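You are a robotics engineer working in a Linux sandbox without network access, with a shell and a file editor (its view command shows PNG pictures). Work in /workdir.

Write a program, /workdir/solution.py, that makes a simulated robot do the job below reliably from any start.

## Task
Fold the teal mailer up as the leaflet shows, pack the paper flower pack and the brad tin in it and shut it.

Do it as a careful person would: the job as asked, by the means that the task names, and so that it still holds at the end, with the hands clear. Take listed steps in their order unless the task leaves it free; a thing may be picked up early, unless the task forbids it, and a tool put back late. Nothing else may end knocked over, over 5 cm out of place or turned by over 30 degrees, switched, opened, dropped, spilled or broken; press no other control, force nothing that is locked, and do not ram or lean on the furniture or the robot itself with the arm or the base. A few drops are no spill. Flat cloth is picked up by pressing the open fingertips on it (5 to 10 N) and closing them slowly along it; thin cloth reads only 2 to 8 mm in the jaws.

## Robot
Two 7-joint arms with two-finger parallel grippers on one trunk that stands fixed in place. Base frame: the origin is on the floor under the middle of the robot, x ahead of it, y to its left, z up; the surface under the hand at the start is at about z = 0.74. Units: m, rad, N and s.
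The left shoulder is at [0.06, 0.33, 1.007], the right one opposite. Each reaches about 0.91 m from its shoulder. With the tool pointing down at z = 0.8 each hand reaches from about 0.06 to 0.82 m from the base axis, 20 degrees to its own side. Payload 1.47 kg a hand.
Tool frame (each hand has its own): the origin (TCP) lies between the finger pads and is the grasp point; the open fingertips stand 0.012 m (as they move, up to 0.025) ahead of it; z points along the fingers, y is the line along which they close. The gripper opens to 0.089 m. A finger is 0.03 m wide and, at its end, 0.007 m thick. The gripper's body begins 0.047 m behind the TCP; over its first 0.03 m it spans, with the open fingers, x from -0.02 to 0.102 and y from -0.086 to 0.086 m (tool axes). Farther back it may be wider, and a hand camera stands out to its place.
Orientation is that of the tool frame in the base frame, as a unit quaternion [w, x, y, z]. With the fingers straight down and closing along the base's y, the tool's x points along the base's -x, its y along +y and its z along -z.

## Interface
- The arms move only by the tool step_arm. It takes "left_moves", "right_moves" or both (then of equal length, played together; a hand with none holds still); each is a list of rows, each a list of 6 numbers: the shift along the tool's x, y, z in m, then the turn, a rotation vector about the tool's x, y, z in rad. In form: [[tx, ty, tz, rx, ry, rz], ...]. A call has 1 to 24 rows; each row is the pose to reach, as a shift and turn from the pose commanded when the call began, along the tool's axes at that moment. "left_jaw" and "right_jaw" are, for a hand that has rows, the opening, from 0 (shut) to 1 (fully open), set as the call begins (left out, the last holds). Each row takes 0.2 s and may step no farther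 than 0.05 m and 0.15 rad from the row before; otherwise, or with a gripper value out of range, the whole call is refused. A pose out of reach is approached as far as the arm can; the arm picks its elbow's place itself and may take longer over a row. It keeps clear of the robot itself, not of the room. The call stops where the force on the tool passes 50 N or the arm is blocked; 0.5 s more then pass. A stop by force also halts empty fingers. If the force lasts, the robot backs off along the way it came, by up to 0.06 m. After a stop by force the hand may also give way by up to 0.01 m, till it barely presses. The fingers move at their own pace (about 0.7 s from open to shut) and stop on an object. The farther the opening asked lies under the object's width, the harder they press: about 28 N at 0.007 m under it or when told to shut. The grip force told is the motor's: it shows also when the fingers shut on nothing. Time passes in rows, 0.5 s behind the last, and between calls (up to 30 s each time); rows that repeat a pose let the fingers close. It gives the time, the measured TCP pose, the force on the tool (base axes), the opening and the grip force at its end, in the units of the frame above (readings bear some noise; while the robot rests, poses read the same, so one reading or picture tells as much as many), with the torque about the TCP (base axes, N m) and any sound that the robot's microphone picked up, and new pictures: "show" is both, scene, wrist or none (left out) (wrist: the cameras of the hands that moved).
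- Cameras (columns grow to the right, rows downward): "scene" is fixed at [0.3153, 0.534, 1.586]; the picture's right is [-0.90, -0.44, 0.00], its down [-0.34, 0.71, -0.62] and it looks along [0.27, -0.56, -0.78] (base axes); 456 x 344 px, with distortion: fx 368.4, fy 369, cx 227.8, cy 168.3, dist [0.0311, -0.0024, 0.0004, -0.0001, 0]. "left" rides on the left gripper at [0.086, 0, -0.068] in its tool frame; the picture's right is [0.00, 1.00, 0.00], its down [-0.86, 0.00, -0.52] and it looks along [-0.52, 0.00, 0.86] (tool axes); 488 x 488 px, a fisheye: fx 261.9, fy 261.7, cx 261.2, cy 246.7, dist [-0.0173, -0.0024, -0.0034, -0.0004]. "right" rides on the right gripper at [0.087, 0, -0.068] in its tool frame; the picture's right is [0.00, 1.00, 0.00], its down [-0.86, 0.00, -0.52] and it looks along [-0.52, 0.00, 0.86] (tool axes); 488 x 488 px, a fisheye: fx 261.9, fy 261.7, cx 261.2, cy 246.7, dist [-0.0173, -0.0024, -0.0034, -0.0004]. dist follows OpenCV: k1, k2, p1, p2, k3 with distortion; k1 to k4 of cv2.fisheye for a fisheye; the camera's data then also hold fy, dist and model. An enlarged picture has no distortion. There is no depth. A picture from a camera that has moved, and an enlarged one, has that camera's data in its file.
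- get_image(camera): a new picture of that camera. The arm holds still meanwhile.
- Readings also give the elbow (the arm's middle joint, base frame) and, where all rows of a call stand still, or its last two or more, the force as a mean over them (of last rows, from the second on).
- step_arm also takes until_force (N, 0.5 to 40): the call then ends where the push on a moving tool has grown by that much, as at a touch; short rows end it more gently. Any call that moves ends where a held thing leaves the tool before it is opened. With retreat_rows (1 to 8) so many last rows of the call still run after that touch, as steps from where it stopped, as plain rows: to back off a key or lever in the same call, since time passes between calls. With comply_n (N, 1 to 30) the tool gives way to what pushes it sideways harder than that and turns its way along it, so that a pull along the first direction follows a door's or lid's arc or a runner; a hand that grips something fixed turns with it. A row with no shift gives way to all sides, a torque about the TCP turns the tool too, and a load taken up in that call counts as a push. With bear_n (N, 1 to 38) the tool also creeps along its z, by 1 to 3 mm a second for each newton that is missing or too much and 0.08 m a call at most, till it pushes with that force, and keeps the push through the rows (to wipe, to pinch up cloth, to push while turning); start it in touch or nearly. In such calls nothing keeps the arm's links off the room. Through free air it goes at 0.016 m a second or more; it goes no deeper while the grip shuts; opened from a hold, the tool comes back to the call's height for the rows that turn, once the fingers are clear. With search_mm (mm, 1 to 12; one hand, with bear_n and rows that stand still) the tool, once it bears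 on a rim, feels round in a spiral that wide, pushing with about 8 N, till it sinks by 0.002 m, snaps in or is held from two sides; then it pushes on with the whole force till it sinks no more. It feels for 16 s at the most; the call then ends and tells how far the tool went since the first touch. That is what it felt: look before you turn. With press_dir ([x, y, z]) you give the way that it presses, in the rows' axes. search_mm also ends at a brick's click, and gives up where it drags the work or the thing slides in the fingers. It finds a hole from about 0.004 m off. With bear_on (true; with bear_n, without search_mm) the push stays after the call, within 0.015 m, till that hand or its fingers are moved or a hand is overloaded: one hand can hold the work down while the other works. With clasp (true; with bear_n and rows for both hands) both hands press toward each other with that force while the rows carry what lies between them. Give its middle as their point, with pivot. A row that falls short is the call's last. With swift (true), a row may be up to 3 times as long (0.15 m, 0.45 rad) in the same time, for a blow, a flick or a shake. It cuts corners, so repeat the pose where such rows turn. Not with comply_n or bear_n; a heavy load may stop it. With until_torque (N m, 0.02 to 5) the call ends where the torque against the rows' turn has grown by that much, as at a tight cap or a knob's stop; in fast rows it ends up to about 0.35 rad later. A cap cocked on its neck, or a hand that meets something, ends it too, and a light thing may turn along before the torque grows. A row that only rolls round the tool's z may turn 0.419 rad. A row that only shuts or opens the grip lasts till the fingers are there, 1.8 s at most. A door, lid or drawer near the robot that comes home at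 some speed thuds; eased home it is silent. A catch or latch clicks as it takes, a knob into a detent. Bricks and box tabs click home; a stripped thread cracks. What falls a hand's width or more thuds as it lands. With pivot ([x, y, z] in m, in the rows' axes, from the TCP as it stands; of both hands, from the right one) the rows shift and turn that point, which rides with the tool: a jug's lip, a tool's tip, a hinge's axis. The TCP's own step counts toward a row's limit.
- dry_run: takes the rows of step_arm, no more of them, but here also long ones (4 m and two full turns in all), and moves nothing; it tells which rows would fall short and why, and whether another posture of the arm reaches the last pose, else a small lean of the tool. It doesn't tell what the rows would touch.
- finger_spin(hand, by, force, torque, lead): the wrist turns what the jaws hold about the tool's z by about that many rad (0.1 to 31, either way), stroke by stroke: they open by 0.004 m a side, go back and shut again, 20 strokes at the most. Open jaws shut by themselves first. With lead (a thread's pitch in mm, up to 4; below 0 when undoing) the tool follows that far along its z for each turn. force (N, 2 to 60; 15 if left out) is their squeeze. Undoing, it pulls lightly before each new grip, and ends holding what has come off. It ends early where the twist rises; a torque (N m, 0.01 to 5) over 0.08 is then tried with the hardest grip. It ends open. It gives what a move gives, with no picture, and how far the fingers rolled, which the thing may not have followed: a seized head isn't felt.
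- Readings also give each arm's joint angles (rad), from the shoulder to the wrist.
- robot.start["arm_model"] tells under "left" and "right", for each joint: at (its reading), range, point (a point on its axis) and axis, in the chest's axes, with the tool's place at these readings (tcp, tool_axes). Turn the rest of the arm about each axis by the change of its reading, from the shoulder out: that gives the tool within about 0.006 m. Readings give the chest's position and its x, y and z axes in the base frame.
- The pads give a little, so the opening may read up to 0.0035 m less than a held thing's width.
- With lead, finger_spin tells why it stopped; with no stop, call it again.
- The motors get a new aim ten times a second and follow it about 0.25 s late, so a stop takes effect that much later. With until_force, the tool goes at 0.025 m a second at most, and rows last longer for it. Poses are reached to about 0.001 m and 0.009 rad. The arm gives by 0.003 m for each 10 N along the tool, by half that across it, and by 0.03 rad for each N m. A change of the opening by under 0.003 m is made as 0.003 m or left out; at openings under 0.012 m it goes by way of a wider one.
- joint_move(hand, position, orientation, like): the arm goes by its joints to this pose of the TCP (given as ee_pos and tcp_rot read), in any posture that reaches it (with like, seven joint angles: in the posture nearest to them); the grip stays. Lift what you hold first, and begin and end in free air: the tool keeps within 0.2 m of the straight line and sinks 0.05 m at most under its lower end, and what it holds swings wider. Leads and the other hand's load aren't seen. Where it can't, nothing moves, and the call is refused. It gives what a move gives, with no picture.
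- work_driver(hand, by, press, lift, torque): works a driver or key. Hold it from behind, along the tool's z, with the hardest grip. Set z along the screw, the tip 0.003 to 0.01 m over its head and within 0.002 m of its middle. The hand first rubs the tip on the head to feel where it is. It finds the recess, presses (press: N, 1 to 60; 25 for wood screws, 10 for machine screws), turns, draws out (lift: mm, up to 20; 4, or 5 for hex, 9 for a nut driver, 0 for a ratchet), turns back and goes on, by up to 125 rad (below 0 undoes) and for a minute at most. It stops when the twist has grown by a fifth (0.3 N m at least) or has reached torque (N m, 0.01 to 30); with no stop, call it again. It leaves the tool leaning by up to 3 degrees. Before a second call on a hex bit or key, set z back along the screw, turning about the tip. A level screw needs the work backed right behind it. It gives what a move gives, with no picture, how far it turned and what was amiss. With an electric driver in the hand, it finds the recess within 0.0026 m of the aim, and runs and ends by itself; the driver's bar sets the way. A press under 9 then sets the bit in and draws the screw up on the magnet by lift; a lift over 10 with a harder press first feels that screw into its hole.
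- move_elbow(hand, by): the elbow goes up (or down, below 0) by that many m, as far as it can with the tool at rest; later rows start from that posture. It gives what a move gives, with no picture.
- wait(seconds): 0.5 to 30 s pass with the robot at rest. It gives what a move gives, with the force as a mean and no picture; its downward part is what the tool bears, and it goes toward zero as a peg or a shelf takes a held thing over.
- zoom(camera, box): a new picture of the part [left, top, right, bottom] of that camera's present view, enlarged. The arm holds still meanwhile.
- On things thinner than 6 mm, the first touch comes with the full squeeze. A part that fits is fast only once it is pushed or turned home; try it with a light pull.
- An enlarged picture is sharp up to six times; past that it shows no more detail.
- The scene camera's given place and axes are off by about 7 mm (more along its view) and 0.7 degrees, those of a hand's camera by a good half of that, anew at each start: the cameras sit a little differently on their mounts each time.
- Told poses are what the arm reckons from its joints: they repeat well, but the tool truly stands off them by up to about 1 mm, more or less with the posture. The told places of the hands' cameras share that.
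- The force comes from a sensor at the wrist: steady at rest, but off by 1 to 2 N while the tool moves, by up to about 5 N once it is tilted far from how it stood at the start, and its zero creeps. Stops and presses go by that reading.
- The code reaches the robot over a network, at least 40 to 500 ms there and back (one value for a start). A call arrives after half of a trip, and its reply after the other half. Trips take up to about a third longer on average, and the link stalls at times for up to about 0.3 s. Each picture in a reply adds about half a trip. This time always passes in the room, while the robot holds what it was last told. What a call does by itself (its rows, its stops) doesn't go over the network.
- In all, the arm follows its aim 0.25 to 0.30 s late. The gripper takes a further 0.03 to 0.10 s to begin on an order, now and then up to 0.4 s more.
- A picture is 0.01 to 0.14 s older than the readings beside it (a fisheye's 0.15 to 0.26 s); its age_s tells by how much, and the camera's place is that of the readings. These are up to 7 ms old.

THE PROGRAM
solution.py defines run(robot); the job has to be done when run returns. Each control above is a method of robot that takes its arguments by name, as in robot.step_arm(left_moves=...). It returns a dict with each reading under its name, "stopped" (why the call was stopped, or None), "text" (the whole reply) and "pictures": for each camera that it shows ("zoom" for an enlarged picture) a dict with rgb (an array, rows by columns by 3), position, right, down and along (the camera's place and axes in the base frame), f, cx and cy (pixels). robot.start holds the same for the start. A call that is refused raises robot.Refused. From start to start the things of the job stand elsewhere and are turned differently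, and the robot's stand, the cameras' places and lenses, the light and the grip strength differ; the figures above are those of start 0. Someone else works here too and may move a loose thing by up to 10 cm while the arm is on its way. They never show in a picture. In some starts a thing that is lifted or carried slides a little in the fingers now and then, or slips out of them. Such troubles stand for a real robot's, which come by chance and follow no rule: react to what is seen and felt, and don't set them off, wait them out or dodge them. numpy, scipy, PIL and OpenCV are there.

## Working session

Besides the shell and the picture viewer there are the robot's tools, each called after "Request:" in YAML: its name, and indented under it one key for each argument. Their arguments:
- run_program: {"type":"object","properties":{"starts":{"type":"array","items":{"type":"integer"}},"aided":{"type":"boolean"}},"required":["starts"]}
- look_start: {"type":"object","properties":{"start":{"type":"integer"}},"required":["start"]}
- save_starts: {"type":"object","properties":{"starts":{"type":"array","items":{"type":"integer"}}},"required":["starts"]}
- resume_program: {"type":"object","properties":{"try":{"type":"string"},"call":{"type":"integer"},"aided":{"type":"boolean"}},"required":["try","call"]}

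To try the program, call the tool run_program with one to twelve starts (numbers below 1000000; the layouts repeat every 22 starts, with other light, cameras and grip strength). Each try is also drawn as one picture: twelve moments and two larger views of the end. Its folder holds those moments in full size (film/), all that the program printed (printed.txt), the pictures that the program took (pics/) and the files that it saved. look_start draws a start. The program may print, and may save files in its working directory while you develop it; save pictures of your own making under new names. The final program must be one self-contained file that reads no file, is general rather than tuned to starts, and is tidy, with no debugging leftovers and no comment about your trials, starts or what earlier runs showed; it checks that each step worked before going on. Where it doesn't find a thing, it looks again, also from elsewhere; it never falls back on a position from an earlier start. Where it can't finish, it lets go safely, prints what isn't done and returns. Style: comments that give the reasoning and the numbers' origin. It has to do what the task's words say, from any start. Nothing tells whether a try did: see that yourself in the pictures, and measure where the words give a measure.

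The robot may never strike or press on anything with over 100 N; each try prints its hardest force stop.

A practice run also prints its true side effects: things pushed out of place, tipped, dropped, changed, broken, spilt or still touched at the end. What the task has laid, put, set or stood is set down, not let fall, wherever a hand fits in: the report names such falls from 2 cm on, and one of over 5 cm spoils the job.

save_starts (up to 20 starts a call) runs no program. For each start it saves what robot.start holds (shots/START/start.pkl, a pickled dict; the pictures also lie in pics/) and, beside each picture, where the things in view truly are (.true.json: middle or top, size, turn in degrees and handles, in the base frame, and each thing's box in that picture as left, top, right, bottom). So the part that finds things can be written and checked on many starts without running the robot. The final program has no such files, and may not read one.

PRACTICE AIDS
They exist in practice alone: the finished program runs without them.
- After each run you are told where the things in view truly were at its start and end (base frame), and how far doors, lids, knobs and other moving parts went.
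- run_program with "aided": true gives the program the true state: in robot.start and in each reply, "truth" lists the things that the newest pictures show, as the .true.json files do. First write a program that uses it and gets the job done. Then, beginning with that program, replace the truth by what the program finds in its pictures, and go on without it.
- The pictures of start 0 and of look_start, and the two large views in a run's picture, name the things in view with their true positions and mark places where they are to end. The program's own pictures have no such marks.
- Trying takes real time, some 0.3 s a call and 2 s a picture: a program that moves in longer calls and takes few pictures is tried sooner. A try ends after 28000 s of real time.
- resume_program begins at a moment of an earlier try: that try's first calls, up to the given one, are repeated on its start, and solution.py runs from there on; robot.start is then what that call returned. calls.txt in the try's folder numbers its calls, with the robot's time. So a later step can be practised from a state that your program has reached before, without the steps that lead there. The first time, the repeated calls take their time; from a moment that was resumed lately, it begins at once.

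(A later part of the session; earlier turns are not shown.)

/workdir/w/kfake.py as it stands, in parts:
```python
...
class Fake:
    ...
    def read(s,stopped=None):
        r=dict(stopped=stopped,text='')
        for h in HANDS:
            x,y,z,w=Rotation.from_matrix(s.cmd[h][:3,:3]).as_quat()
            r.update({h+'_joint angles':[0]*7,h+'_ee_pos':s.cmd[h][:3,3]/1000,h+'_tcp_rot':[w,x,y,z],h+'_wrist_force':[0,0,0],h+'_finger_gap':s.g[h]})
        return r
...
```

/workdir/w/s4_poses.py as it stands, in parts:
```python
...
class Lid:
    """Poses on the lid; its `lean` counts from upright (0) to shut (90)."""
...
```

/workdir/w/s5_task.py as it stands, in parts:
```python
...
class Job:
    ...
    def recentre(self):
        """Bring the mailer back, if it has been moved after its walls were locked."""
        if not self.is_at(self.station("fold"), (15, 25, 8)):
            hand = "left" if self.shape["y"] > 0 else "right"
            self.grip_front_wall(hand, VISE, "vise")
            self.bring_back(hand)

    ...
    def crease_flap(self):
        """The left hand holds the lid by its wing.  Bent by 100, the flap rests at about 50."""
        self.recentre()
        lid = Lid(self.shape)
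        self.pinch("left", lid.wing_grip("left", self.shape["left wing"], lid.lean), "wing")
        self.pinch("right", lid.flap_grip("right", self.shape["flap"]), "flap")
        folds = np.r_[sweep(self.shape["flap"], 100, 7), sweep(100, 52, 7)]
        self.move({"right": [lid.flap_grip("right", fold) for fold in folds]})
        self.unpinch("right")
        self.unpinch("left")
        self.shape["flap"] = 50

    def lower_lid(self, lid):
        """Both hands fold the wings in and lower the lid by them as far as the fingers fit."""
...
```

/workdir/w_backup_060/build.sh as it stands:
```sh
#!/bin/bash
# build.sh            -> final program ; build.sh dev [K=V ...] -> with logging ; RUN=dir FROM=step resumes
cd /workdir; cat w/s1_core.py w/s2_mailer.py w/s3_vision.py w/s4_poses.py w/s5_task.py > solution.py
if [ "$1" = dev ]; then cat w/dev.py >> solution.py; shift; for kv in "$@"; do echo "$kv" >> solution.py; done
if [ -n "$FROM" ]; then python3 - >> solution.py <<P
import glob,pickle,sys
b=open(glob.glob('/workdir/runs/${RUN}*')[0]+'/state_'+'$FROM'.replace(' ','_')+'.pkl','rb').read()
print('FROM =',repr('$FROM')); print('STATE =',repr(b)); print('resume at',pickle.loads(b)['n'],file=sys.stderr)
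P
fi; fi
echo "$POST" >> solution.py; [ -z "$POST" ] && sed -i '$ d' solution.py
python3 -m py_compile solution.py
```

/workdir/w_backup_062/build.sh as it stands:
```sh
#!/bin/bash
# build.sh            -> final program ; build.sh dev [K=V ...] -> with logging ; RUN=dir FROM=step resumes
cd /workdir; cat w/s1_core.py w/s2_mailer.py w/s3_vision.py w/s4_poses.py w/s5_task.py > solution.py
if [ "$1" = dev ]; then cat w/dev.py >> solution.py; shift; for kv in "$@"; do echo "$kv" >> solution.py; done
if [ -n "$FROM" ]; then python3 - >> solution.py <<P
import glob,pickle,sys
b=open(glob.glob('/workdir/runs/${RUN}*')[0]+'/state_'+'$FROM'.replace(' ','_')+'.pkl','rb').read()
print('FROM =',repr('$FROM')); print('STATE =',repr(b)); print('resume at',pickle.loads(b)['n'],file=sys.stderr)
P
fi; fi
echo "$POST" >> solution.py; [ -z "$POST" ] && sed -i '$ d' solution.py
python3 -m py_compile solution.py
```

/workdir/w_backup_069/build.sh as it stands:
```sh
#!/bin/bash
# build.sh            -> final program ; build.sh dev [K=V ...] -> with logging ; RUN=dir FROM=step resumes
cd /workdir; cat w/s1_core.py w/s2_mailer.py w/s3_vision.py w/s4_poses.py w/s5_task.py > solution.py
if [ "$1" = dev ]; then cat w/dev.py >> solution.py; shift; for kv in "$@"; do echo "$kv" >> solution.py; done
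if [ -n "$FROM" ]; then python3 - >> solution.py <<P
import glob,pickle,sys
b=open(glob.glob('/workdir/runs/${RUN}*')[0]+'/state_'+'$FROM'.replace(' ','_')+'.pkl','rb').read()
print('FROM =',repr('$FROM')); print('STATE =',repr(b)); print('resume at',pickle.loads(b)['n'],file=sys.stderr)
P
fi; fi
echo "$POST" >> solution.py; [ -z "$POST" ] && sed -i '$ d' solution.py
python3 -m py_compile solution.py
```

```bash
cd /workdir; cat w/s3_vision.py
```

```text
# ---------------------------------------------------------------------------------------------
# Vision
# ---------------------------------------------------------------------------------------------

TEAL = 0.15                 # (G - R) / (G + R): over 0.3 on the card, under 0.05 on all near it
OWN_HAND_ROW = 390          # below this row a wrist camera sees only its own hand


class View:
    """A wrist camera's picture.  `mount` (shift, rotation vector) corrects its told pose."""

    def __init__(self, hand, picture, mount):
        self.hand = hand
        self.told = rigid(np.c_[picture["right"], picture["down"], picture["along"]],
                          1000 * np.array(picture["position"]))
        self.focal = vec(picture["f"], picture["fy"])
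        self.centre = vec(picture["cx"], picture["cy"])
        self.dist = np.array(picture["dist"])
        self.rgb = np.float32(picture["rgb"])
        smooth = cv2.GaussianBlur(self.rgb, (0, 0), 0.7)
        self.green = smooth[..., 1] - smooth[..., 0]
        self.teal = self.green / (smooth[..., 1] + smooth[..., 0] + 20)
        self.remount(mount)

    def remount(self, mount):
        self.pose = moved(self.told, mount[:3], np.radians(mount[3:]))
        self.eye = self.pose[:3, 3]

    def project(self, points):
        """OpenCV's fisheye model."""
        local = (points - self.eye) @ self.pose[:3, :3]
        radius = np.hypot(local[..., 0], local[..., 1]) + 1e-9
        angle = np.minimum(np.arctan2(radius, local[..., 2]), 1.5)
        bent = angle * np.polyval(np.r_[self.dist[::-1], 1], angle ** 2)
        return local[..., :2] * (bent / radius)[..., None] * self.focal + self.centre

    def shows(self, pixels):
        """Inside the picture and the lens's circle (1.05 rad), and above the hand."""
        return ((pixels > 3).all(-1) & (pixels[..., 0] < self.rgb.shape[1] - 4)
                & (pixels[..., 1] < OWN_HAND_ROW)
                & (np.linalg.norm((pixels - self.centre) / self.focal, axis=-1) < 1.05))

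    @staticmethod
    def sample(image, pixels):
        pixels = np.float32(pixels)
        return cv2.remap(image, pixels[..., 0], pixels[..., 1], cv2.INTER_LINEAR)

    def plan(self, image, xs, ys, z):
        """An image laid onto a level grid (rows are x, columns y), and which cells it shows."""
        grid = np.stack(np.meshgrid(xs, ys, [z], indexing="ij"), -1)[:, :, 0]
        pixels = self.project(grid)
        return self.sample(image, pixels), self.shows(pixels)


def find_blank(views, z):
    """The flat blank's rough place, by matching its outline to a plan of what is teal."""
    cell, half = 4, 72
    xs, ys = np.arange(0, 1100, cell), np.arange(-700, 700, cell)
    evidence = np.zeros((len(xs), len(ys)), np.float32)
    for view in views:
        teal, shown = view.plan(view.teal, xs, ys, z)
        evidence += np.where(teal > TEAL, 1, -1) * shown / np.float32(len(views))
    best = (-1, None)
    for yaw in range(-180, 180, 4):
        blank = np.zeros((2 * half + 1, 2 * half + 1), np.uint8)
        for panel in PANELS:
            corners = apply(turn(Z, yaw), panel.border)[:, 1::-1] / cell + half
            cv2.fillPoly(blank, [np.int32(np.round(corners))], 1)
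        scores = cv2.matchTemplate(evidence, np.float32(blank), cv2.TM_CCORR) / blank.sum()
        row, column = np.unravel_index(scores.argmax(), scores.shape)
        if scores[row, column] > best[0]:
            best = (scores[row, column], flat_shape(xs[row + half], ys[column + half], z, yaw))
    return best[1] if best[0] > 0.4 else None


def find_table_edge(views, shape):
    """The x of the table's near edge, which runs along y: the strongest line in front of the
    blank's middle.  The median along the line disregards what overhangs it."""
    xs, ys = np.arange(270, shape["x"], 1.0), np.arange(-260, 260, 4.0)
    steps = []
    for view in views:
        rgb, shown = view.plan(view.rgb, xs, ys, shape["z"])
        change = np.linalg.norm(np.log(rgb[6:] + 10) - np.log(rgb[:-6] + 10), axis=2)
        steps.append(change * (shown[6:] & shown[:-6]))
    strength = cv2.GaussianBlur(np.median(np.mean(steps, 0), axis=1), (1, 7), 0).ravel()
    return xs[strength.argmax() + 3] if strength.max() > 0.05 else None


def cover(view, shape):
    """Which pixels, at half size, the mailer would cover."""
    mask = np.zeros((view.teal.shape[0] // 2, view.teal.shape[1] // 2), np.uint8)
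    poses = panel_poses(shape)
    borders = [apply(poses[panel.name], panel.border) for panel in PANELS]
    pixels = np.int32(view.project(np.vstack(borders)) * 8 - 4)
    for polygon in np.split(pixels, np.cumsum([len(border) for border in borders])[:-1]):
        cv2.fillPoly(mask, [polygon], 1, shift=4)
    return mask > 0


def rough_fit(views, shape, joints):
    """Try the place and each of these joints over its range, one at a time, for the shape that
    covers most teal and least else.  What the outline doesn't show stays as expected."""
    evidence = []
    for view in views:
        teal = cv2.resize(view.teal, None, fx=0.5, fy=0.5, interpolation=cv2.INTER_AREA)
        pixels = 2.0 * np.indices(teal.shape)[::-1].transpose(1, 2, 0)
        evidence.append(np.where(teal > TEAL, 1, -1) * view.shows(pixels))
    expected = shape

    def varied(name, value):
        """Where the floor tips up, the back wall and lid stay as they are."""
        tipped = (value - shape["pitch"]) * (name == "pitch")
        return {**shape, "back wall": shape["back wall"] + tipped, name: value}

    def score(trial):
        surprise = sum(abs(trial[name] - expected[name]) for name in joints)
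        return sum(e[cover(view, trial)].sum() for view, e in zip(views, evidence)) - surprise

    for reach, spacing in ((120, 12), (36, 6), (12, 3), (4, 2)):
        for name in PLACE + tuple(joints):
            offsets = np.arange(-reach, reach + 1, spacing) * (0.4 if name == "yaw" else 1)
            shape = max((varied(name, value) for value in shape[name] + offsets
                         if name in PLACE or -15 <= value <= 150), key=score)
    return shape


def outline_points(shape):
    poses = panel_poses(shape)
    return np.vstack([apply(poses[panel.name], panel.points) for panel in PANELS])


def depth_of_card(poses, eye, points):
    """Along the rays through these points: the nearest card, as a share of the way there."""
    nearest = np.full(len(points), np.inf)
    for panel in PANELS:
        back = np.linalg.inv(poses[panel.name])
        start, rays = apply(back, eye), (points - eye) @ back[:3, :3].T
        share = (CARD / 2 - start[2]) / np.where(np.abs(rays[:, 2]) < 1e-6, 1e-6, rays[:, 2])
        hit = (share > 0) & panel.covers(start + share[:, None] * rays)
        nearest = np.where(hit, np.minimum(nearest, share), nearest)
    return nearest


def match_edges(view, shape, reach):
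    """Look for the model's edges within `reach` pixels.  Against the room an edge is a step from
    teal to not teal; against more card a cut edge shows as a brown line.  Returns the outline
    points that were found, their normals in the picture and their places along these normals,
    and how many points ought to show."""
    poses = panel_poses(shape)
    points = outline_points(shape)
    tangents = np.vstack([panel.tangents @ poses[panel.name][:3, :3].T for panel in PANELS])
    faces = np.vstack([np.tile(poses[panel.name][:3, 2], (len(panel.cut), 1)) for panel in PANELS])
    cut = np.concatenate([panel.cut for panel in PANELS])
    outward = np.cross(tangents, faces)
    rays = unit(points - view.eye)
    across = unit(np.cross(tangents, rays))
    across *= np.where((across * outward).sum(1) < 0, -1, 1)[:, None]

    pixels = view.project(points)
    along = unit(view.project(points + tangents) - pixels)
    normals = along[:, ::-1] * (1, -1)
    scale = ((view.project(points + across) - pixels) * normals).sum(1)
    normals *= np.sign(scale)[:, None]
    # The teal face nearest the camera ends off the card's middle plane, and folds bulge out.
    near_face = -np.sign((faces * rays).sum(1)) * (faces * across).sum(1)
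    step_offset = np.abs(scale) * CARD / 2 * np.where(cut, near_face, np.abs(near_face))

    clear = (view.shows(pixels) & (np.abs((tangents * rays).sum(1)) < 0.9)
             & (depth_of_card(poses, view.eye, points + outward) > 0.98))
    free = np.all([np.isinf(depth_of_card(poses, view.eye, points + k * across))
                   for k in (2.5, 5)], 0)
    backed_by_card = np.isfinite(depth_of_card(poses, view.eye, points - 4 * across))
    step = clear & free & backed_by_card
    line = clear & ~free & backed_by_card & cut & ((outward * rays).sum(1) < -0.45)

    offsets = np.arange(-reach - 3, reach + 3.1, 0.5)
    probes = pixels[:, None] + offsets[:, None] * normals[:, None]
    green, teal = view.sample(view.green, probes), view.sample(view.teal, probes) > TEAL

    def at(profile, pixel):
        first = int(2 * pixel) + 6
        return profile[:, first:first + 4 * reach + 1]

    drop = (at(green, -1) - at(green, 1)) * (at(teal, -2.5) & ~at(teal, 2.5))
    dip = np.minimum(at(green, -2.5), at(green, 2.5)) - at(green, 0)
    dip *= at(teal, -3) & at(teal, 3)
    response = np.where(step[:, None], drop, dip * (dip > 0.6 * at(green, 0)))
    best = (response * np.exp(-(at(offsets[None], 0) / reach) ** 2)).argmax(1)
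    index = np.arange(len(points))
    window = np.abs(np.arange(response.shape[1]) - best[:, None]) <= 3
    peak = (response * window).max(1)
    weights = np.maximum(response - peak[:, None] / 2, 0) * window
    found = (step | line) & (peak > 8)
    where = (weights * at(offsets[None], 0)).sum(1) / (weights.sum(1) + 1e-9)
    places = (pixels * normals).sum(1) + where - step * step_offset
    return index[found], normals[found], places[found], step


def fine_fit(views, shape, joints, mounts=None):
    """Gauss-Newton fit of the place and these joints to the edges in the pictures; with `mounts`
    also of the cameras' mounts, which are changed in place.  Returns the shape and the share of
    its outline that the pictures bear out."""
    names = PLACE + tuple(joints)
    hands = sorted(mounts or ())
    # How far each unknown may be off; a mount is off most along the camera's view.
    spread = np.r_[[10.0] * len(names), [3, 3, 7, 0.4, 0.4, 0.4] * len(hands)]
    prior = np.r_[[shape[name] for name in names], np.zeros(6 * len(hands))]
    values = np.concatenate([prior[:len(names)]] + [mounts[hand] for hand in hands])

    def adopt(values):
        for k, hand in enumerate(hands):
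            mounts[hand] = values[len(names) + 6 * k:][:6]
        for view in views if hands else ():
            view.remount(mounts[view.hand])
        return {**shape, **dict(zip(names, values))}

    def misfit(values, matches):
        points = outline_points(adopt(values))
        return np.concatenate([(view.project(points[index]) * normals).sum(1) - places
                               for view, (index, normals, places, _) in zip(views, matches)])

    for reach in (10, 8, 6, 4, 3, 3):
        matches = [match_edges(view, adopt(values), reach) for view in views]
        errors = misfit(values, matches)
        slopes = np.array([(misfit(values + 0.01 * nudge, matches) - errors) / 0.01
                           for nudge in np.eye(len(values))]).T
        change = np.zeros(len(values))
        for tolerance in (0.5 * reach, 0.3 * reach, 0.2 * reach):
            weights = 1 / (1 + ((errors + slopes @ change) / tolerance) ** 2) ** 2
            change = -np.linalg.solve(slopes.T * weights @ slopes + np.diag(spread ** -2),
                                      slopes.T * weights @ errors + (values - prior) / spread ** 2)
        values = values + change
    on_outline = np.concatenate([step[index] for index, _, _, step in matches])
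    confirmed = (on_outline & (np.abs(misfit(values, matches)) < 1.5)).sum()
    return adopt(values), confirmed / max(1, sum(match[3].sum() for match in matches))


def best_fit(views, guesses, joints):
    """Fit from each guess, as it is and after a search.  Of fits that are about as good, the one
    from the earlier guess is taken."""
    fits = [fine_fit(views, start, joints)
            for guess in guesses for start in (guess, rough_fit(views, guess, joints))]
    return fits[np.argmax([match - 0.004 * rank for rank, (_, match) in enumerate(fits)])]


class Thing:
    """One of the things to pack.  `tint` tells from colours, divided by the table's, how much
    they are its own (0 to 1); `label` is the share of its top's width that has another colour;
    `slot` is where along the mailer it is to lie."""

    HEIGHT = 18
    DRAWING, PATCH = 111, 161       # cells of 1 mm across a drawing and the patch it is sought in

    def __init__(self, name, length, width, tint, label, slot):
        self.name, self.length, self.width = name, length, width
        self.tint, self.label, self.slot = tint, label, slot
        self.oblong = length > width
        self.place = None           # x, y and the heading of its length

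    def find(self, views, z, edge, least=0.55):
        """Its place, by matching a drawing of it to plans at half its height.  A clear view
        correlates by 0.85 or more, and whatever else is on the table by under 0.5."""
        xs, ys, level = np.arange(edge, 830.0), np.arange(-600, 600.0), z + self.HEIGHT / 2
        best = (least, None)
        for view in views:
            for evidence, enough, label, doubt in self.clues(*view.plan(view.rgb, xs, ys, level)):
                for patch, centre in self.patches(evidence, enough):
                    spot = vec(xs[0], ys[0]) + centre
                    for heading in range(-90, 90, 2) if self.oblong else (0,):
                        drawing = self.drawing(view.eye - (*spot, level), heading, label)
                        scores = cv2.matchTemplate(patch, drawing, cv2.TM_CCOEFF_NORMED)
                        _, score, _, cell = cv2.minMaxLoc(scores)
                        if score - doubt > best[0]:
                            place = spot + cell[::-1] - (self.PATCH - self.DRAWING) / 2
                            best = (score - doubt, vec(*place, heading))
        return best[1]

    def clues(self, rgb, shown):
        """Its own colour, also where glare leaves just a trace of it; and whatever isn't teal,
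        which sets it off inside the mailer but holds for the other thing too."""
        rgb = cv2.GaussianBlur(rgb, (0, 0), 1)
        warm = shown & (rgb[..., 0] > 0.9 * rgb[..., 1]) & (rgb[..., 0] > 30)
        if warm.any():
            tint = self.tint(*(rgb / np.median(rgb[warm], axis=0) + 0.08).transpose(2, 0, 1))
            yield tint * shown, 0.6, self.label, 0
            yield tint * shown, 0.2, self.label, 0.05
            yield 1.0 * warm, 1, 0, 0.25

    def patches(self, evidence, enough):
        """Each blot of about its size by itself, with the row and column of its middle.  Grain
        makes faint blots too, but none with a core of full colour."""
        faint = np.clip(evidence / enough, 0, 1)
        disc = cv2.getStructuringElement(cv2.MORPH_ELLIPSE, (17, 17))
        count, blots, boxes, centres = cv2.connectedComponentsWithStats(np.uint8(faint > 0.4))
        for blot in range(1, count):
            if (0.6 * self.width < boxes[blot, 2:4].max() < 1.7 * self.length
                    and (evidence[blots == blot] > 0.6).sum() > 60):
                alone = np.float32(faint * cv2.dilate(np.uint8(blots == blot), disc))
                patch = cv2.getRectSubPix(alone, (self.PATCH,) * 2, tuple(centres[blot]))
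                yield cv2.morphologyEx(patch, cv2.MORPH_CLOSE, disc), centres[blot][::-1]

    def drawing(self, eye, heading, label):
        """How it shows in the plan, seen from `eye` (counted from its middle)."""
        if self.oblong:
            rim = vec((1, 1, 0), (1, -1, 0), (-1, -1, 0), (-1, 1, 0))
        else:
            rim = vec(*[(cos(angle), sin(angle), 0) for angle in range(0, 360, 15)])
        rim = apply(turn(Z, heading), rim * (self.length / 2, self.width / 2, 0))
        top, bottom = rim + self.HEIGHT / 2 * Z, rim - self.HEIGHT / 2 * Z
        image = np.zeros((self.DRAWING,) * 2, np.float32)
        layers = [(np.vstack([top, bottom]), 1), (top * (label, label, 1), 0)]
        for points, value in layers[:2 if label else 1]:
            seen = eye + (points - eye) * (eye[2] / (eye[2] - points[:, 2:]))
            cells = np.int32(16 * (seen[:, 1::-1] + self.DRAWING // 2))
            cv2.fillConvexPoly(image, cv2.convexHull(cells), value, shift=4)
        return cv2.GaussianBlur(image, (0, 0), 1)


def pink(red, green, blue):
    return np.minimum((red + blue) / (2 * green) - 1.03, red / green - 0.96) / 0.1


def gold(red, green, blue):
    return (np.minimum(red, green) / blue - 1.1) / 0.3
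```

```bash
cd /workdir; cat w/s4_poses.py; cat w/dev.py
```

```text
# ---------------------------------------------------------------------------------------------
# Tool poses, in the mailer's frame unless said otherwise
#
# Shut fingers are stiff and make a tip of 30 x 13.  Open ones yield at about 3 N on their backs,
# so anything firmer than that is done with shut fingers or between the pads.
# ---------------------------------------------------------------------------------------------

TIP = 25                    # shut fingertips ahead of the TCP
FINGER_WIDTH, FINGER_THICKNESS = 30, 6.5


def tip_offset(gap):
    """The fingers swing on 55 mm links, so their tips draw back as they open."""
    return vec(0, 0, np.sqrt(55 ** 2 - (gap / 2 - 8.5) ** 2) - 54.4)


def facing(back, camera):
    """Tool axes with the hand toward `back` of the tips and its camera on the side `camera`."""
    z = -unit(vec(*back))
    x = unit(camera - z * (z @ camera))
    return np.c_[x, np.cross(z, x), z]


def tilted(hand, outward, camera, toward_robot=0):
    """Tool axes that lean to the hand's own side, that lean swung round toward the robot."""
    return facing((-sin(outward) * sin(toward_robot), SIDE[hand] * sin(outward) * cos(toward_robot),
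                   cos(outward)), camera)


def tool(point, axes, offset=(0, 0, 0)):
    """The pose that puts the tip, or the place `offset` from it in tool axes, on a point."""
    return rigid(axes, point - axes @ (TIP * Z + offset))


def backed(pose, distance):
    return pose @ shift(z=-distance)


def survey_pose(hand, x, y):
    """Base frame: as the hand starts, but tilted so that its camera sees the table's edge too."""
    return rigid(facing((sin(15), 0, cos(15)), -X), (x, SIDE[hand] * y, 1050))


def viewpoint(hand, x=510, y=200, z=930):
    """Base frame: sees the mailer from the side, where every wall's lean shows."""
    return tool(vec(x, SIDE[hand] * y, z), tilted(hand, 62, Z))


def corner_pose(hand, end, clearance, z):
    """Shut tip in the corner between a side strip and the back (end 1) or front (-1) ear."""
    return tool(vec(end * (STRIP_U + FINGER_WIDTH / 2 + clearance),
                    SIDE[hand] * (EAR_V + FINGER_THICKNESS + clearance), z), facing(Z, X))


PINCH_HEIGHT = 35           # of the fingertips on the front wall, from its hinge


def wall_grip(hand, fold, slant, v, camera, pitch=0):
    """Pinch on the front wall.  The hand stands in the wall's plane, `slant` to the side;
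    `pitch` raises the floor about the back hinge."""
    along = vec(-cos(pitch + fold), 0, sin(pitch + fold))
    outward = SIDE[hand] * Y
    hinge = vec(FLOOR_U - 2 * FLOOR_U * cos(pitch), 0, CARD / 2 + 2 * FLOOR_U * sin(pitch))
    return tool(hinge + v * outward + PINCH_HEIGHT * along,
                facing(cos(slant) * along + sin(slant) * outward,
                       camera * (sin(slant) * along - cos(slant) * outward)))


# In line with the wall, to get a finger under it; from the side, to swing the floor over the
# lid; from above, to hold the mailer with room for the other hand.
FORK = {"slant": 0, "v": 55, "camera": 1}
SWING = {"slant": 65, "v": 65, "camera": 1}
VISE = {"slant": 20, "v": 45, "camera": -1}


def scoop(hand, fold, gap):
    """Open jaws at a slope of 45, the lower pad under the front wall's edge.  The pads grip too
    well for the edge to slide on them, so one point of the pad follows the edge's arc."""
    slope = wall_grip(hand, 45, **FORK)[:3, :3]
    edge = vec(-FLOOR_U - WALL * cos(fold), SIDE[hand] * FORK["v"], CARD / 2 + WALL * sin(fold))
    lower = -np.sign(slope[2, 1])
    return tool(edge, slope, tip_offset(gap) + (0, lower * (gap - CARD) / 2, PINCH_HEIGHT - WALL))


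def ear_pose(hand, u, v, z=30, toward_robot=0):
    """The shut tip's upper corner, low enough to pass under the leaning back wall."""
    return tool(vec(u, SIDE[hand] * v, z), tilted(hand, 55, Z, toward_robot), (13, 0, -3))


def ear_push(hand, end, fold):
    """The tip behind the back (end 1) or front (-1) ear, 38 from its hinge.  The back wall
    gives way outward by up to 19 late in the fold; the tip follows it, clear of the wing."""
    hinge_u, swing = FLOOR_U, 0
    if end > 0:
        hinge_u += 1.5 + 19 * np.clip((fold - 100) / 80, 0, 1)
        swing = 25 * np.clip((fold - 70) / 70, 0, 1)
    return ear_pose(hand, end * (hinge_u - 38 * sin(fold) + 6 * cos(fold)),
                    WALL_V + 38 * cos(fold) + 6 * sin(fold), toward_robot=swing)


def wedge_pose(hand, v, lean, radius=56.5, rock=0):
    """The shut tip's rear corner on the back ear's chamfer, the back wall leaning out by `lean`.
    The chamfer lies 61 from the wall's hinge, 56 degrees above the floor, and nearly square to
    that radius: so the tip, sent deeper by 7 N worth, rolls the wall upright by friction."""
    tilt = 10.5 - lean + rock
    point = vec(FLOOR_U - radius * cos(55.8 + lean), SIDE[hand] * v,
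                CARD / 2 + radius * sin(55.8 + lean))
    return tool(point, facing((-sin(tilt), SIDE[hand] * sin(8), cos(tilt)), -X), (-16, 0, 0.6))


def side_grip(hand, z=14):
    """Pinch on both ears of a side at once, or on its finished wall; it leans off the lid."""
    return tool(vec(0, SIDE[hand] * WALL_V, z), facing((-sin(11), 0, cos(11)), -X))


ROLL_GAP = 36               # the jaws' opening while they roll a side strip over the ears


def roll_pose(hand, v, z, tilt, gap, pad):
    """Tip of the inner (pad 1) or outer (-1) pad, or of both (0), at a place in the side's cross
    section.  At u = -16 the hand clears the wing."""
    v, z = vec(v, z) + pad * gap / 2 * vec(cos(tilt), -sin(tilt))
    return tool(vec(-16, SIDE[hand] * v, z), tilted(hand, tilt, -X), tip_offset(gap))


def strip_push(hand, outer, inner, reach, tilt, lift=0):
    """The inner finger's back under the inner wall, `reach` from its hinge.  `outer` is the outer
    wall's slope, `inner` the fold from there on and `lift` the slope of the floor."""
    def toward(angle):
        return vec(cos(angle), sin(angle))

    point = (vec(-FLOOR_V, CARD / 2) + 2 * FLOOR_V * toward(lift) + WALL * toward(outer)
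             + TOP * toward(outer + inner / 2) + reach * toward(outer + inner)
             + 5 * toward(outer + inner - 90) + 3.5 * toward(-tilt))
    return roll_pose(hand, *point, tilt, ROLL_GAP, 1)


def thing_grip(x, y, heading, z, gap):
    """Grip across a flat thing that stands at height z, the tips 4 off the ground.  At heading 0
    the hand leans toward the robot and has its camera on that side, both clear of the lid."""
    along = vec(cos(heading), sin(heading), 0)
    return tool(vec(x, y, z + 7), facing(cos(10) * Z - sin(10) * along, -along), tip_offset(gap))


class Lid:
    """Poses on the lid; its `lean` counts from upright (0) to shut (90)."""

    BRACE_GAP = 67

    def __init__(self, shape):
        wall = shape["back wall"]
        self.hinge = vec(FLOOR_U + WALL * cos(wall), 0, CARD / 2 + WALL * sin(wall))
        self.lean = wall + shape["lid"] - 90

    @staticmethod
    def axes(lean):
        """Along the lid, and out of its inner face."""
        return vec(-sin(lean), 0, cos(lean)), vec(-cos(lean), 0, -sin(lean))

    def wing_grip(self, hand, fold, lean):
        """Near the wing's root, so that the fingers stay above the side wall as the wing enters."""
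        along, inward = self.axes(lean)
        outward = SIDE[hand] * Y
        wing = cos(fold) * outward + sin(fold) * inward
        return tool(self.hinge + 70 * along + LID_V * outward + 22 * wing,
                    facing(cos(25) * along + sin(25) * wing, sin(25) * along - cos(25) * wing))

    def flap_grip(self, hand, fold):
        along, inward = self.axes(self.lean)
        outward = SIDE[hand] * Y
        flap = cos(fold) * along + sin(fold) * inward
        return tool(self.hinge + LID * along + 50 * outward + 28 * flap,
                    facing(cos(65) * flap + sin(65) * outward, cos(65) * outward - sin(65) * flap))

    def brace(self, hand, lean):
        """Open jaws from the side, astride the back hinge: one fingertip stands behind the back
        wall and the other on the lid.  Both are loaded edgewise, where they are stiff."""
        along, inward = self.axes(lean)
        behind = self.hinge + (CARD / 2 + 1, 0, -10)
        upon = self.hinge + 61 * along - CARD / 2 * inward
        normal = unit(np.cross(Y, upon - behind))
        return tool((behind + upon) / 2,
                    facing(cos(55) * normal + sin(55) * SIDE[hand] * Y, normal),
                    tip_offset(self.BRACE_GAP) - FINGER_WIDTH / 2 * X)

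    def press(self, hand, lean):
        """The upright shut tip near the lid's front edge, its side on the robot's side first."""
        along, inward = self.axes(lean)
        axes = facing(Z, SIDE[hand] * Y)
        edge = -np.sign(axes[0, 1]) * 5 * np.clip((90 - lean) / 15, 0, 1)
        return tool(self.hinge + 85 * along - CARD / 2 * inward, axes, (0, edge, 0))

    def flap_push(self, hand, lean, fold, reach, clearance=0):
        """The shut tip on the flap's outer face, leaning away from the hand on the lid."""
        along, inward = self.axes(lean)
        flap = cos(fold) * along + sin(fold) * inward
        outside = sin(fold) * along - cos(fold) * inward
        point = self.hinge + LID * along + reach * flap + (CARD / 2 + 5 + clearance) * outside
        return tool(point, facing((-sin(40), 0, cos(40)), -SIDE[hand] * Y), (0, 0, -4))


# ======================= development only =======================
import pickle, sys, time as _time
CHEAT = False
_print = print
def print(*a, loud=False):
    with open('dev.txt', 'a') as fh: _print(*a, file=fh)
    if not str(a[0]).startswith(('[', '  ')): _print(f'[{SPY.n}]', *a)
FROM = None      # name of the step to begin with when resuming
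UNTIL = None
np.set_printoptions(precision=1, suppress=True, linewidth=200)
TN = {'tuck flap': 'flap', 'left lid wing': 'left wing', 'right lid wing': 'right wing'}
short = lambda k: ''.join(w[0] for w in k.split()).upper() if ' ' in k else k


class Spy:
    def __init__(s, robot):
        s.r = robot; s.Refused = robot.Refused; s.start = robot.start; s.n = 0; s.T = {}; s.fresh = set(); s.note(robot.start)
        s.pics = []
    def note(s, r):
        t = r.get('truth')
        if t:
            for x in (t['things'] if isinstance(t, dict) else t):
                k = x['name'].replace('teal mailer ', ''); k = TN.get(k, k); s.T[k] = x; s.fresh.add(k)
    def __getattr__(s, name):
        def call(**k):
            if name != 'get_image': s.fresh = set()
            r = getattr(s.r, name)(**k); s.n += 1; s.note(r)
            if name == 'get_image': s.pics.append((k['camera'], r['pictures'][k['camera']]))
            else:
                f = sys._getframe(); o = []
                while f:
                    if f.f_code.co_filename == __file__ and f.f_code.co_name not in ('call', '_call', 'run', '<lambda>', 'move'): o.append(f.f_code.co_name[:12])
                    f = f.f_back
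                job = s.job; out = f'{s.n} {name[0]} ' + '>'.join([x for i,x in enumerate(o) if x not in o[:i]][:2][::-1])
                F = frame_of(job.shape) if job.shape else np.eye(4)
                for h in HANDS:
                    if h + '_moves' in k or k.get('hand') == h or np.abs(r[h + '_wrist_force']).max() > 4:
                        w, x, y, z = r[h + '_tcp_rot']; T = rigid(Rotation.from_quat([x, y, z, w]).as_matrix(), 1000 * np.array(r[h + '_ee_pos']))
                        out += f" {h[0].upper()}{apply(np.linalg.inv(F) @ T, TIP * Z)} F{np.array(r[h + '_wrist_force'])} g{1000 * r[h + '_finger_gap']:.1f} e{np.linalg.norm((T - job.arms.aim[h])[:3, 3]):.1f}"
                        if name == 'joint_move': out += f" q{np.round(r[h + '_joint angles'], 2).tolist()}"
                x = [l for l in r['text'].split('\n') if not l.startswith(('left_', 'right_', 'chest', 'time', 'taken', 'stops so')) and l.strip() and 'joints allow' not in l]
                if x: out += ' | ' + ' '.join(x)[:200]
                if s.fresh: out += ' || ' + s.brief()
                with open('log.txt', 'a') as fh: fh.write(' '.join(out.split()).replace('[ ', '[').replace(' ]', ']') + '\n')
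            return r
        return call
    def brief(s):
        m = s.T.get('teal mailer'); o = ''
        if 'teal mailer' in s.fresh: o = f"M({1000*m['centre'][0]:.0f},{1000*m['centre'][1]:.0f},{wrap(m['yaw']+90):.0f},t{m['tilt']}) "
        return o + ' '.join(f"{short(k)}={v['now']:.0f}" for k, v in s.T.items() if k in s.fresh and abs(v.get('now', 0)) > .9)
    def shape(s, old):
        m = s.T['teal mailer']; out = dict(old)
        out.update(x=1000 * m['centre'][0], y=1000 * m['centre'][1], yaw=wrap(m['yaw'] + 90))
        for pair in ('outer wall', 'wall top', 'back ear'):
            a, b = 'left ' + pair, 'right ' + pair
            if a in s.fresh and b in s.fresh and pair == 'outer wall':
                d = np.array(s.T[a]['pivot']) - s.T[b]['pivot']; out['yaw'] = np.degrees(np.arctan2(d[1], d[0])) - 90
        for k in out:
            if k in s.fresh and 'now' in s.T[k]: out[k] = s.T[k]['now']
        return out


class DevJob(Job):
    def record(s, kind, before, joints=()):
        spy = s.arms.robot; true = spy.shape(s.shape) if spy.T else None
        pickle.dump(dict(kind=kind, pics=spy.pics, before=before, after=s.shape, true=true, T=spy.T, fresh=spy.fresh, joints=joints, mounts=s.mounts, edge=s.edge), open(f'look{spy.n:03d}.pkl', 'wb')); spy.pics = []
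        names = PLACE + tuple(joints)
        if true: print(f'[{spy.n}] {kind}', ' '.join(f"{short(k)}={true[k]:.0f}({s.shape[k] - true[k]:+.1f}{'' if k in spy.fresh or k in PLACE else '?'})" for k in names))
        else: print(f'[{spy.n}] {kind}', ' '.join(f"{short(k)}={s.shape[k]:.1f}" for k in names))
        if CHEAT and true: s.shape = true
    def survey(s):
        if FROM is None:
            super().survey(); s.record('survey', None); T = s.arms.robot.T
            print('  edge', s.edge, s.mounts, [(t.place, t.name in T and T[t.name]['centre'][:2], t.name in T and T[t.name]['yaw']) for t in s.things])
        else:
            st = pickle.loads(STATE); s.shape, s.edge, s.mounts = st['shape'], st['edge'], st['mounts']
            for t, p in zip(s.things, st['places']): t.place = p
    def look(s, joints=()):
        before = dict(s.shape)
        try: super().look(joints)
        except Failure:
            if not (CHEAT and s.arms.robot.T): raise
            print('  LOST')
        finally: s.record('look', before, tuple(joints))
    def glance(s, joints):
        before = dict(s.shape); e = s.shape = super().glance(joints)
        s.record('wall', before, joints); s.shape = before
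        return e
    def steps(s):
        on = FROM is None
        for step in super().steps():
            on = on or step[0] == FROM
            if not on: continue
            print(f'[{s.arms.robot.n}] == {step[0]}')
            pickle.dump(dict(shape={k: float(v) for k, v in s.shape.items()}, edge=s.edge, mounts=s.mounts, places=[t.place for t in s.things], n=s.arms.robot.n), open(f"state_{step[0].replace(' ', '_')}.pkl", 'wb'))
            yield step
            if step[0] == UNTIL: return


_find = Thing.find
def _find_logged(thing, views, z, edge, *a):
    p = _find(thing, views, z, edge, *a); spy = SPY; t = spy.T.get(thing.name)
    if len(spy.pics) <= 2:
        pickle.dump(dict(kind='thing', name=thing.name, pics=spy.pics, T=spy.T, fresh=spy.fresh, mounts=spy.job.mounts, z=z), open(f'thing{spy.n:03d}.pkl', 'wb')); spy.pics = []
    true = t and vec(1000 * t['centre'][0], 1000 * t['centre'][1], wrap(t['yaw'], 180))
    print(f'[{spy.n}]   {thing.name}', p, '' if t is None or p is None else (p - true) * (1, 1, thing.oblong))
    return true if CHEAT and t and thing.name in spy.fresh else p
Thing.find = _find_logged


def run(robot):
    global SPY
    SPY = Spy(robot); job = SPY.job = DevJob(SPY)
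    try: job.run(); print('ALL DONE', SPY.n)
    except (Failure, Miss) as trouble:
        job.steps = lambda: Job.steps(job); job.give_up(trouble)


def run_probe(robot):
    global SPY
    SPY = Spy(robot); job = SPY.job = DevJob(SPY); job.survey()
    try: probe(job)
    except (Failure, Miss) as trouble: print(f"Not done: {trouble}")
```

```bash
cd /workdir; cp -r w w_backup_072; python3 - <<'P'
import re
p='w/s5_task.py'; s=open(p).read()
old='''        lid = Lid(self.shape)
        wings_out = lid.lean < 35
        if wings_out:
            self.lower_lid(lid)
'''
new='''        wings_out = Lid(self.shape).lean < 35
        if wings_out:
            self.recentre()
        lid = Lid(self.shape)
        if wings_out:
            self.lower_lid(lid)
'''
assert old in s
s=s.replace(old,new)
open(p,'w').write(s)
P
w/build.sh dev; awk 'length>100' w/s[1-5]*.py | head
```

```text
(no output)
```

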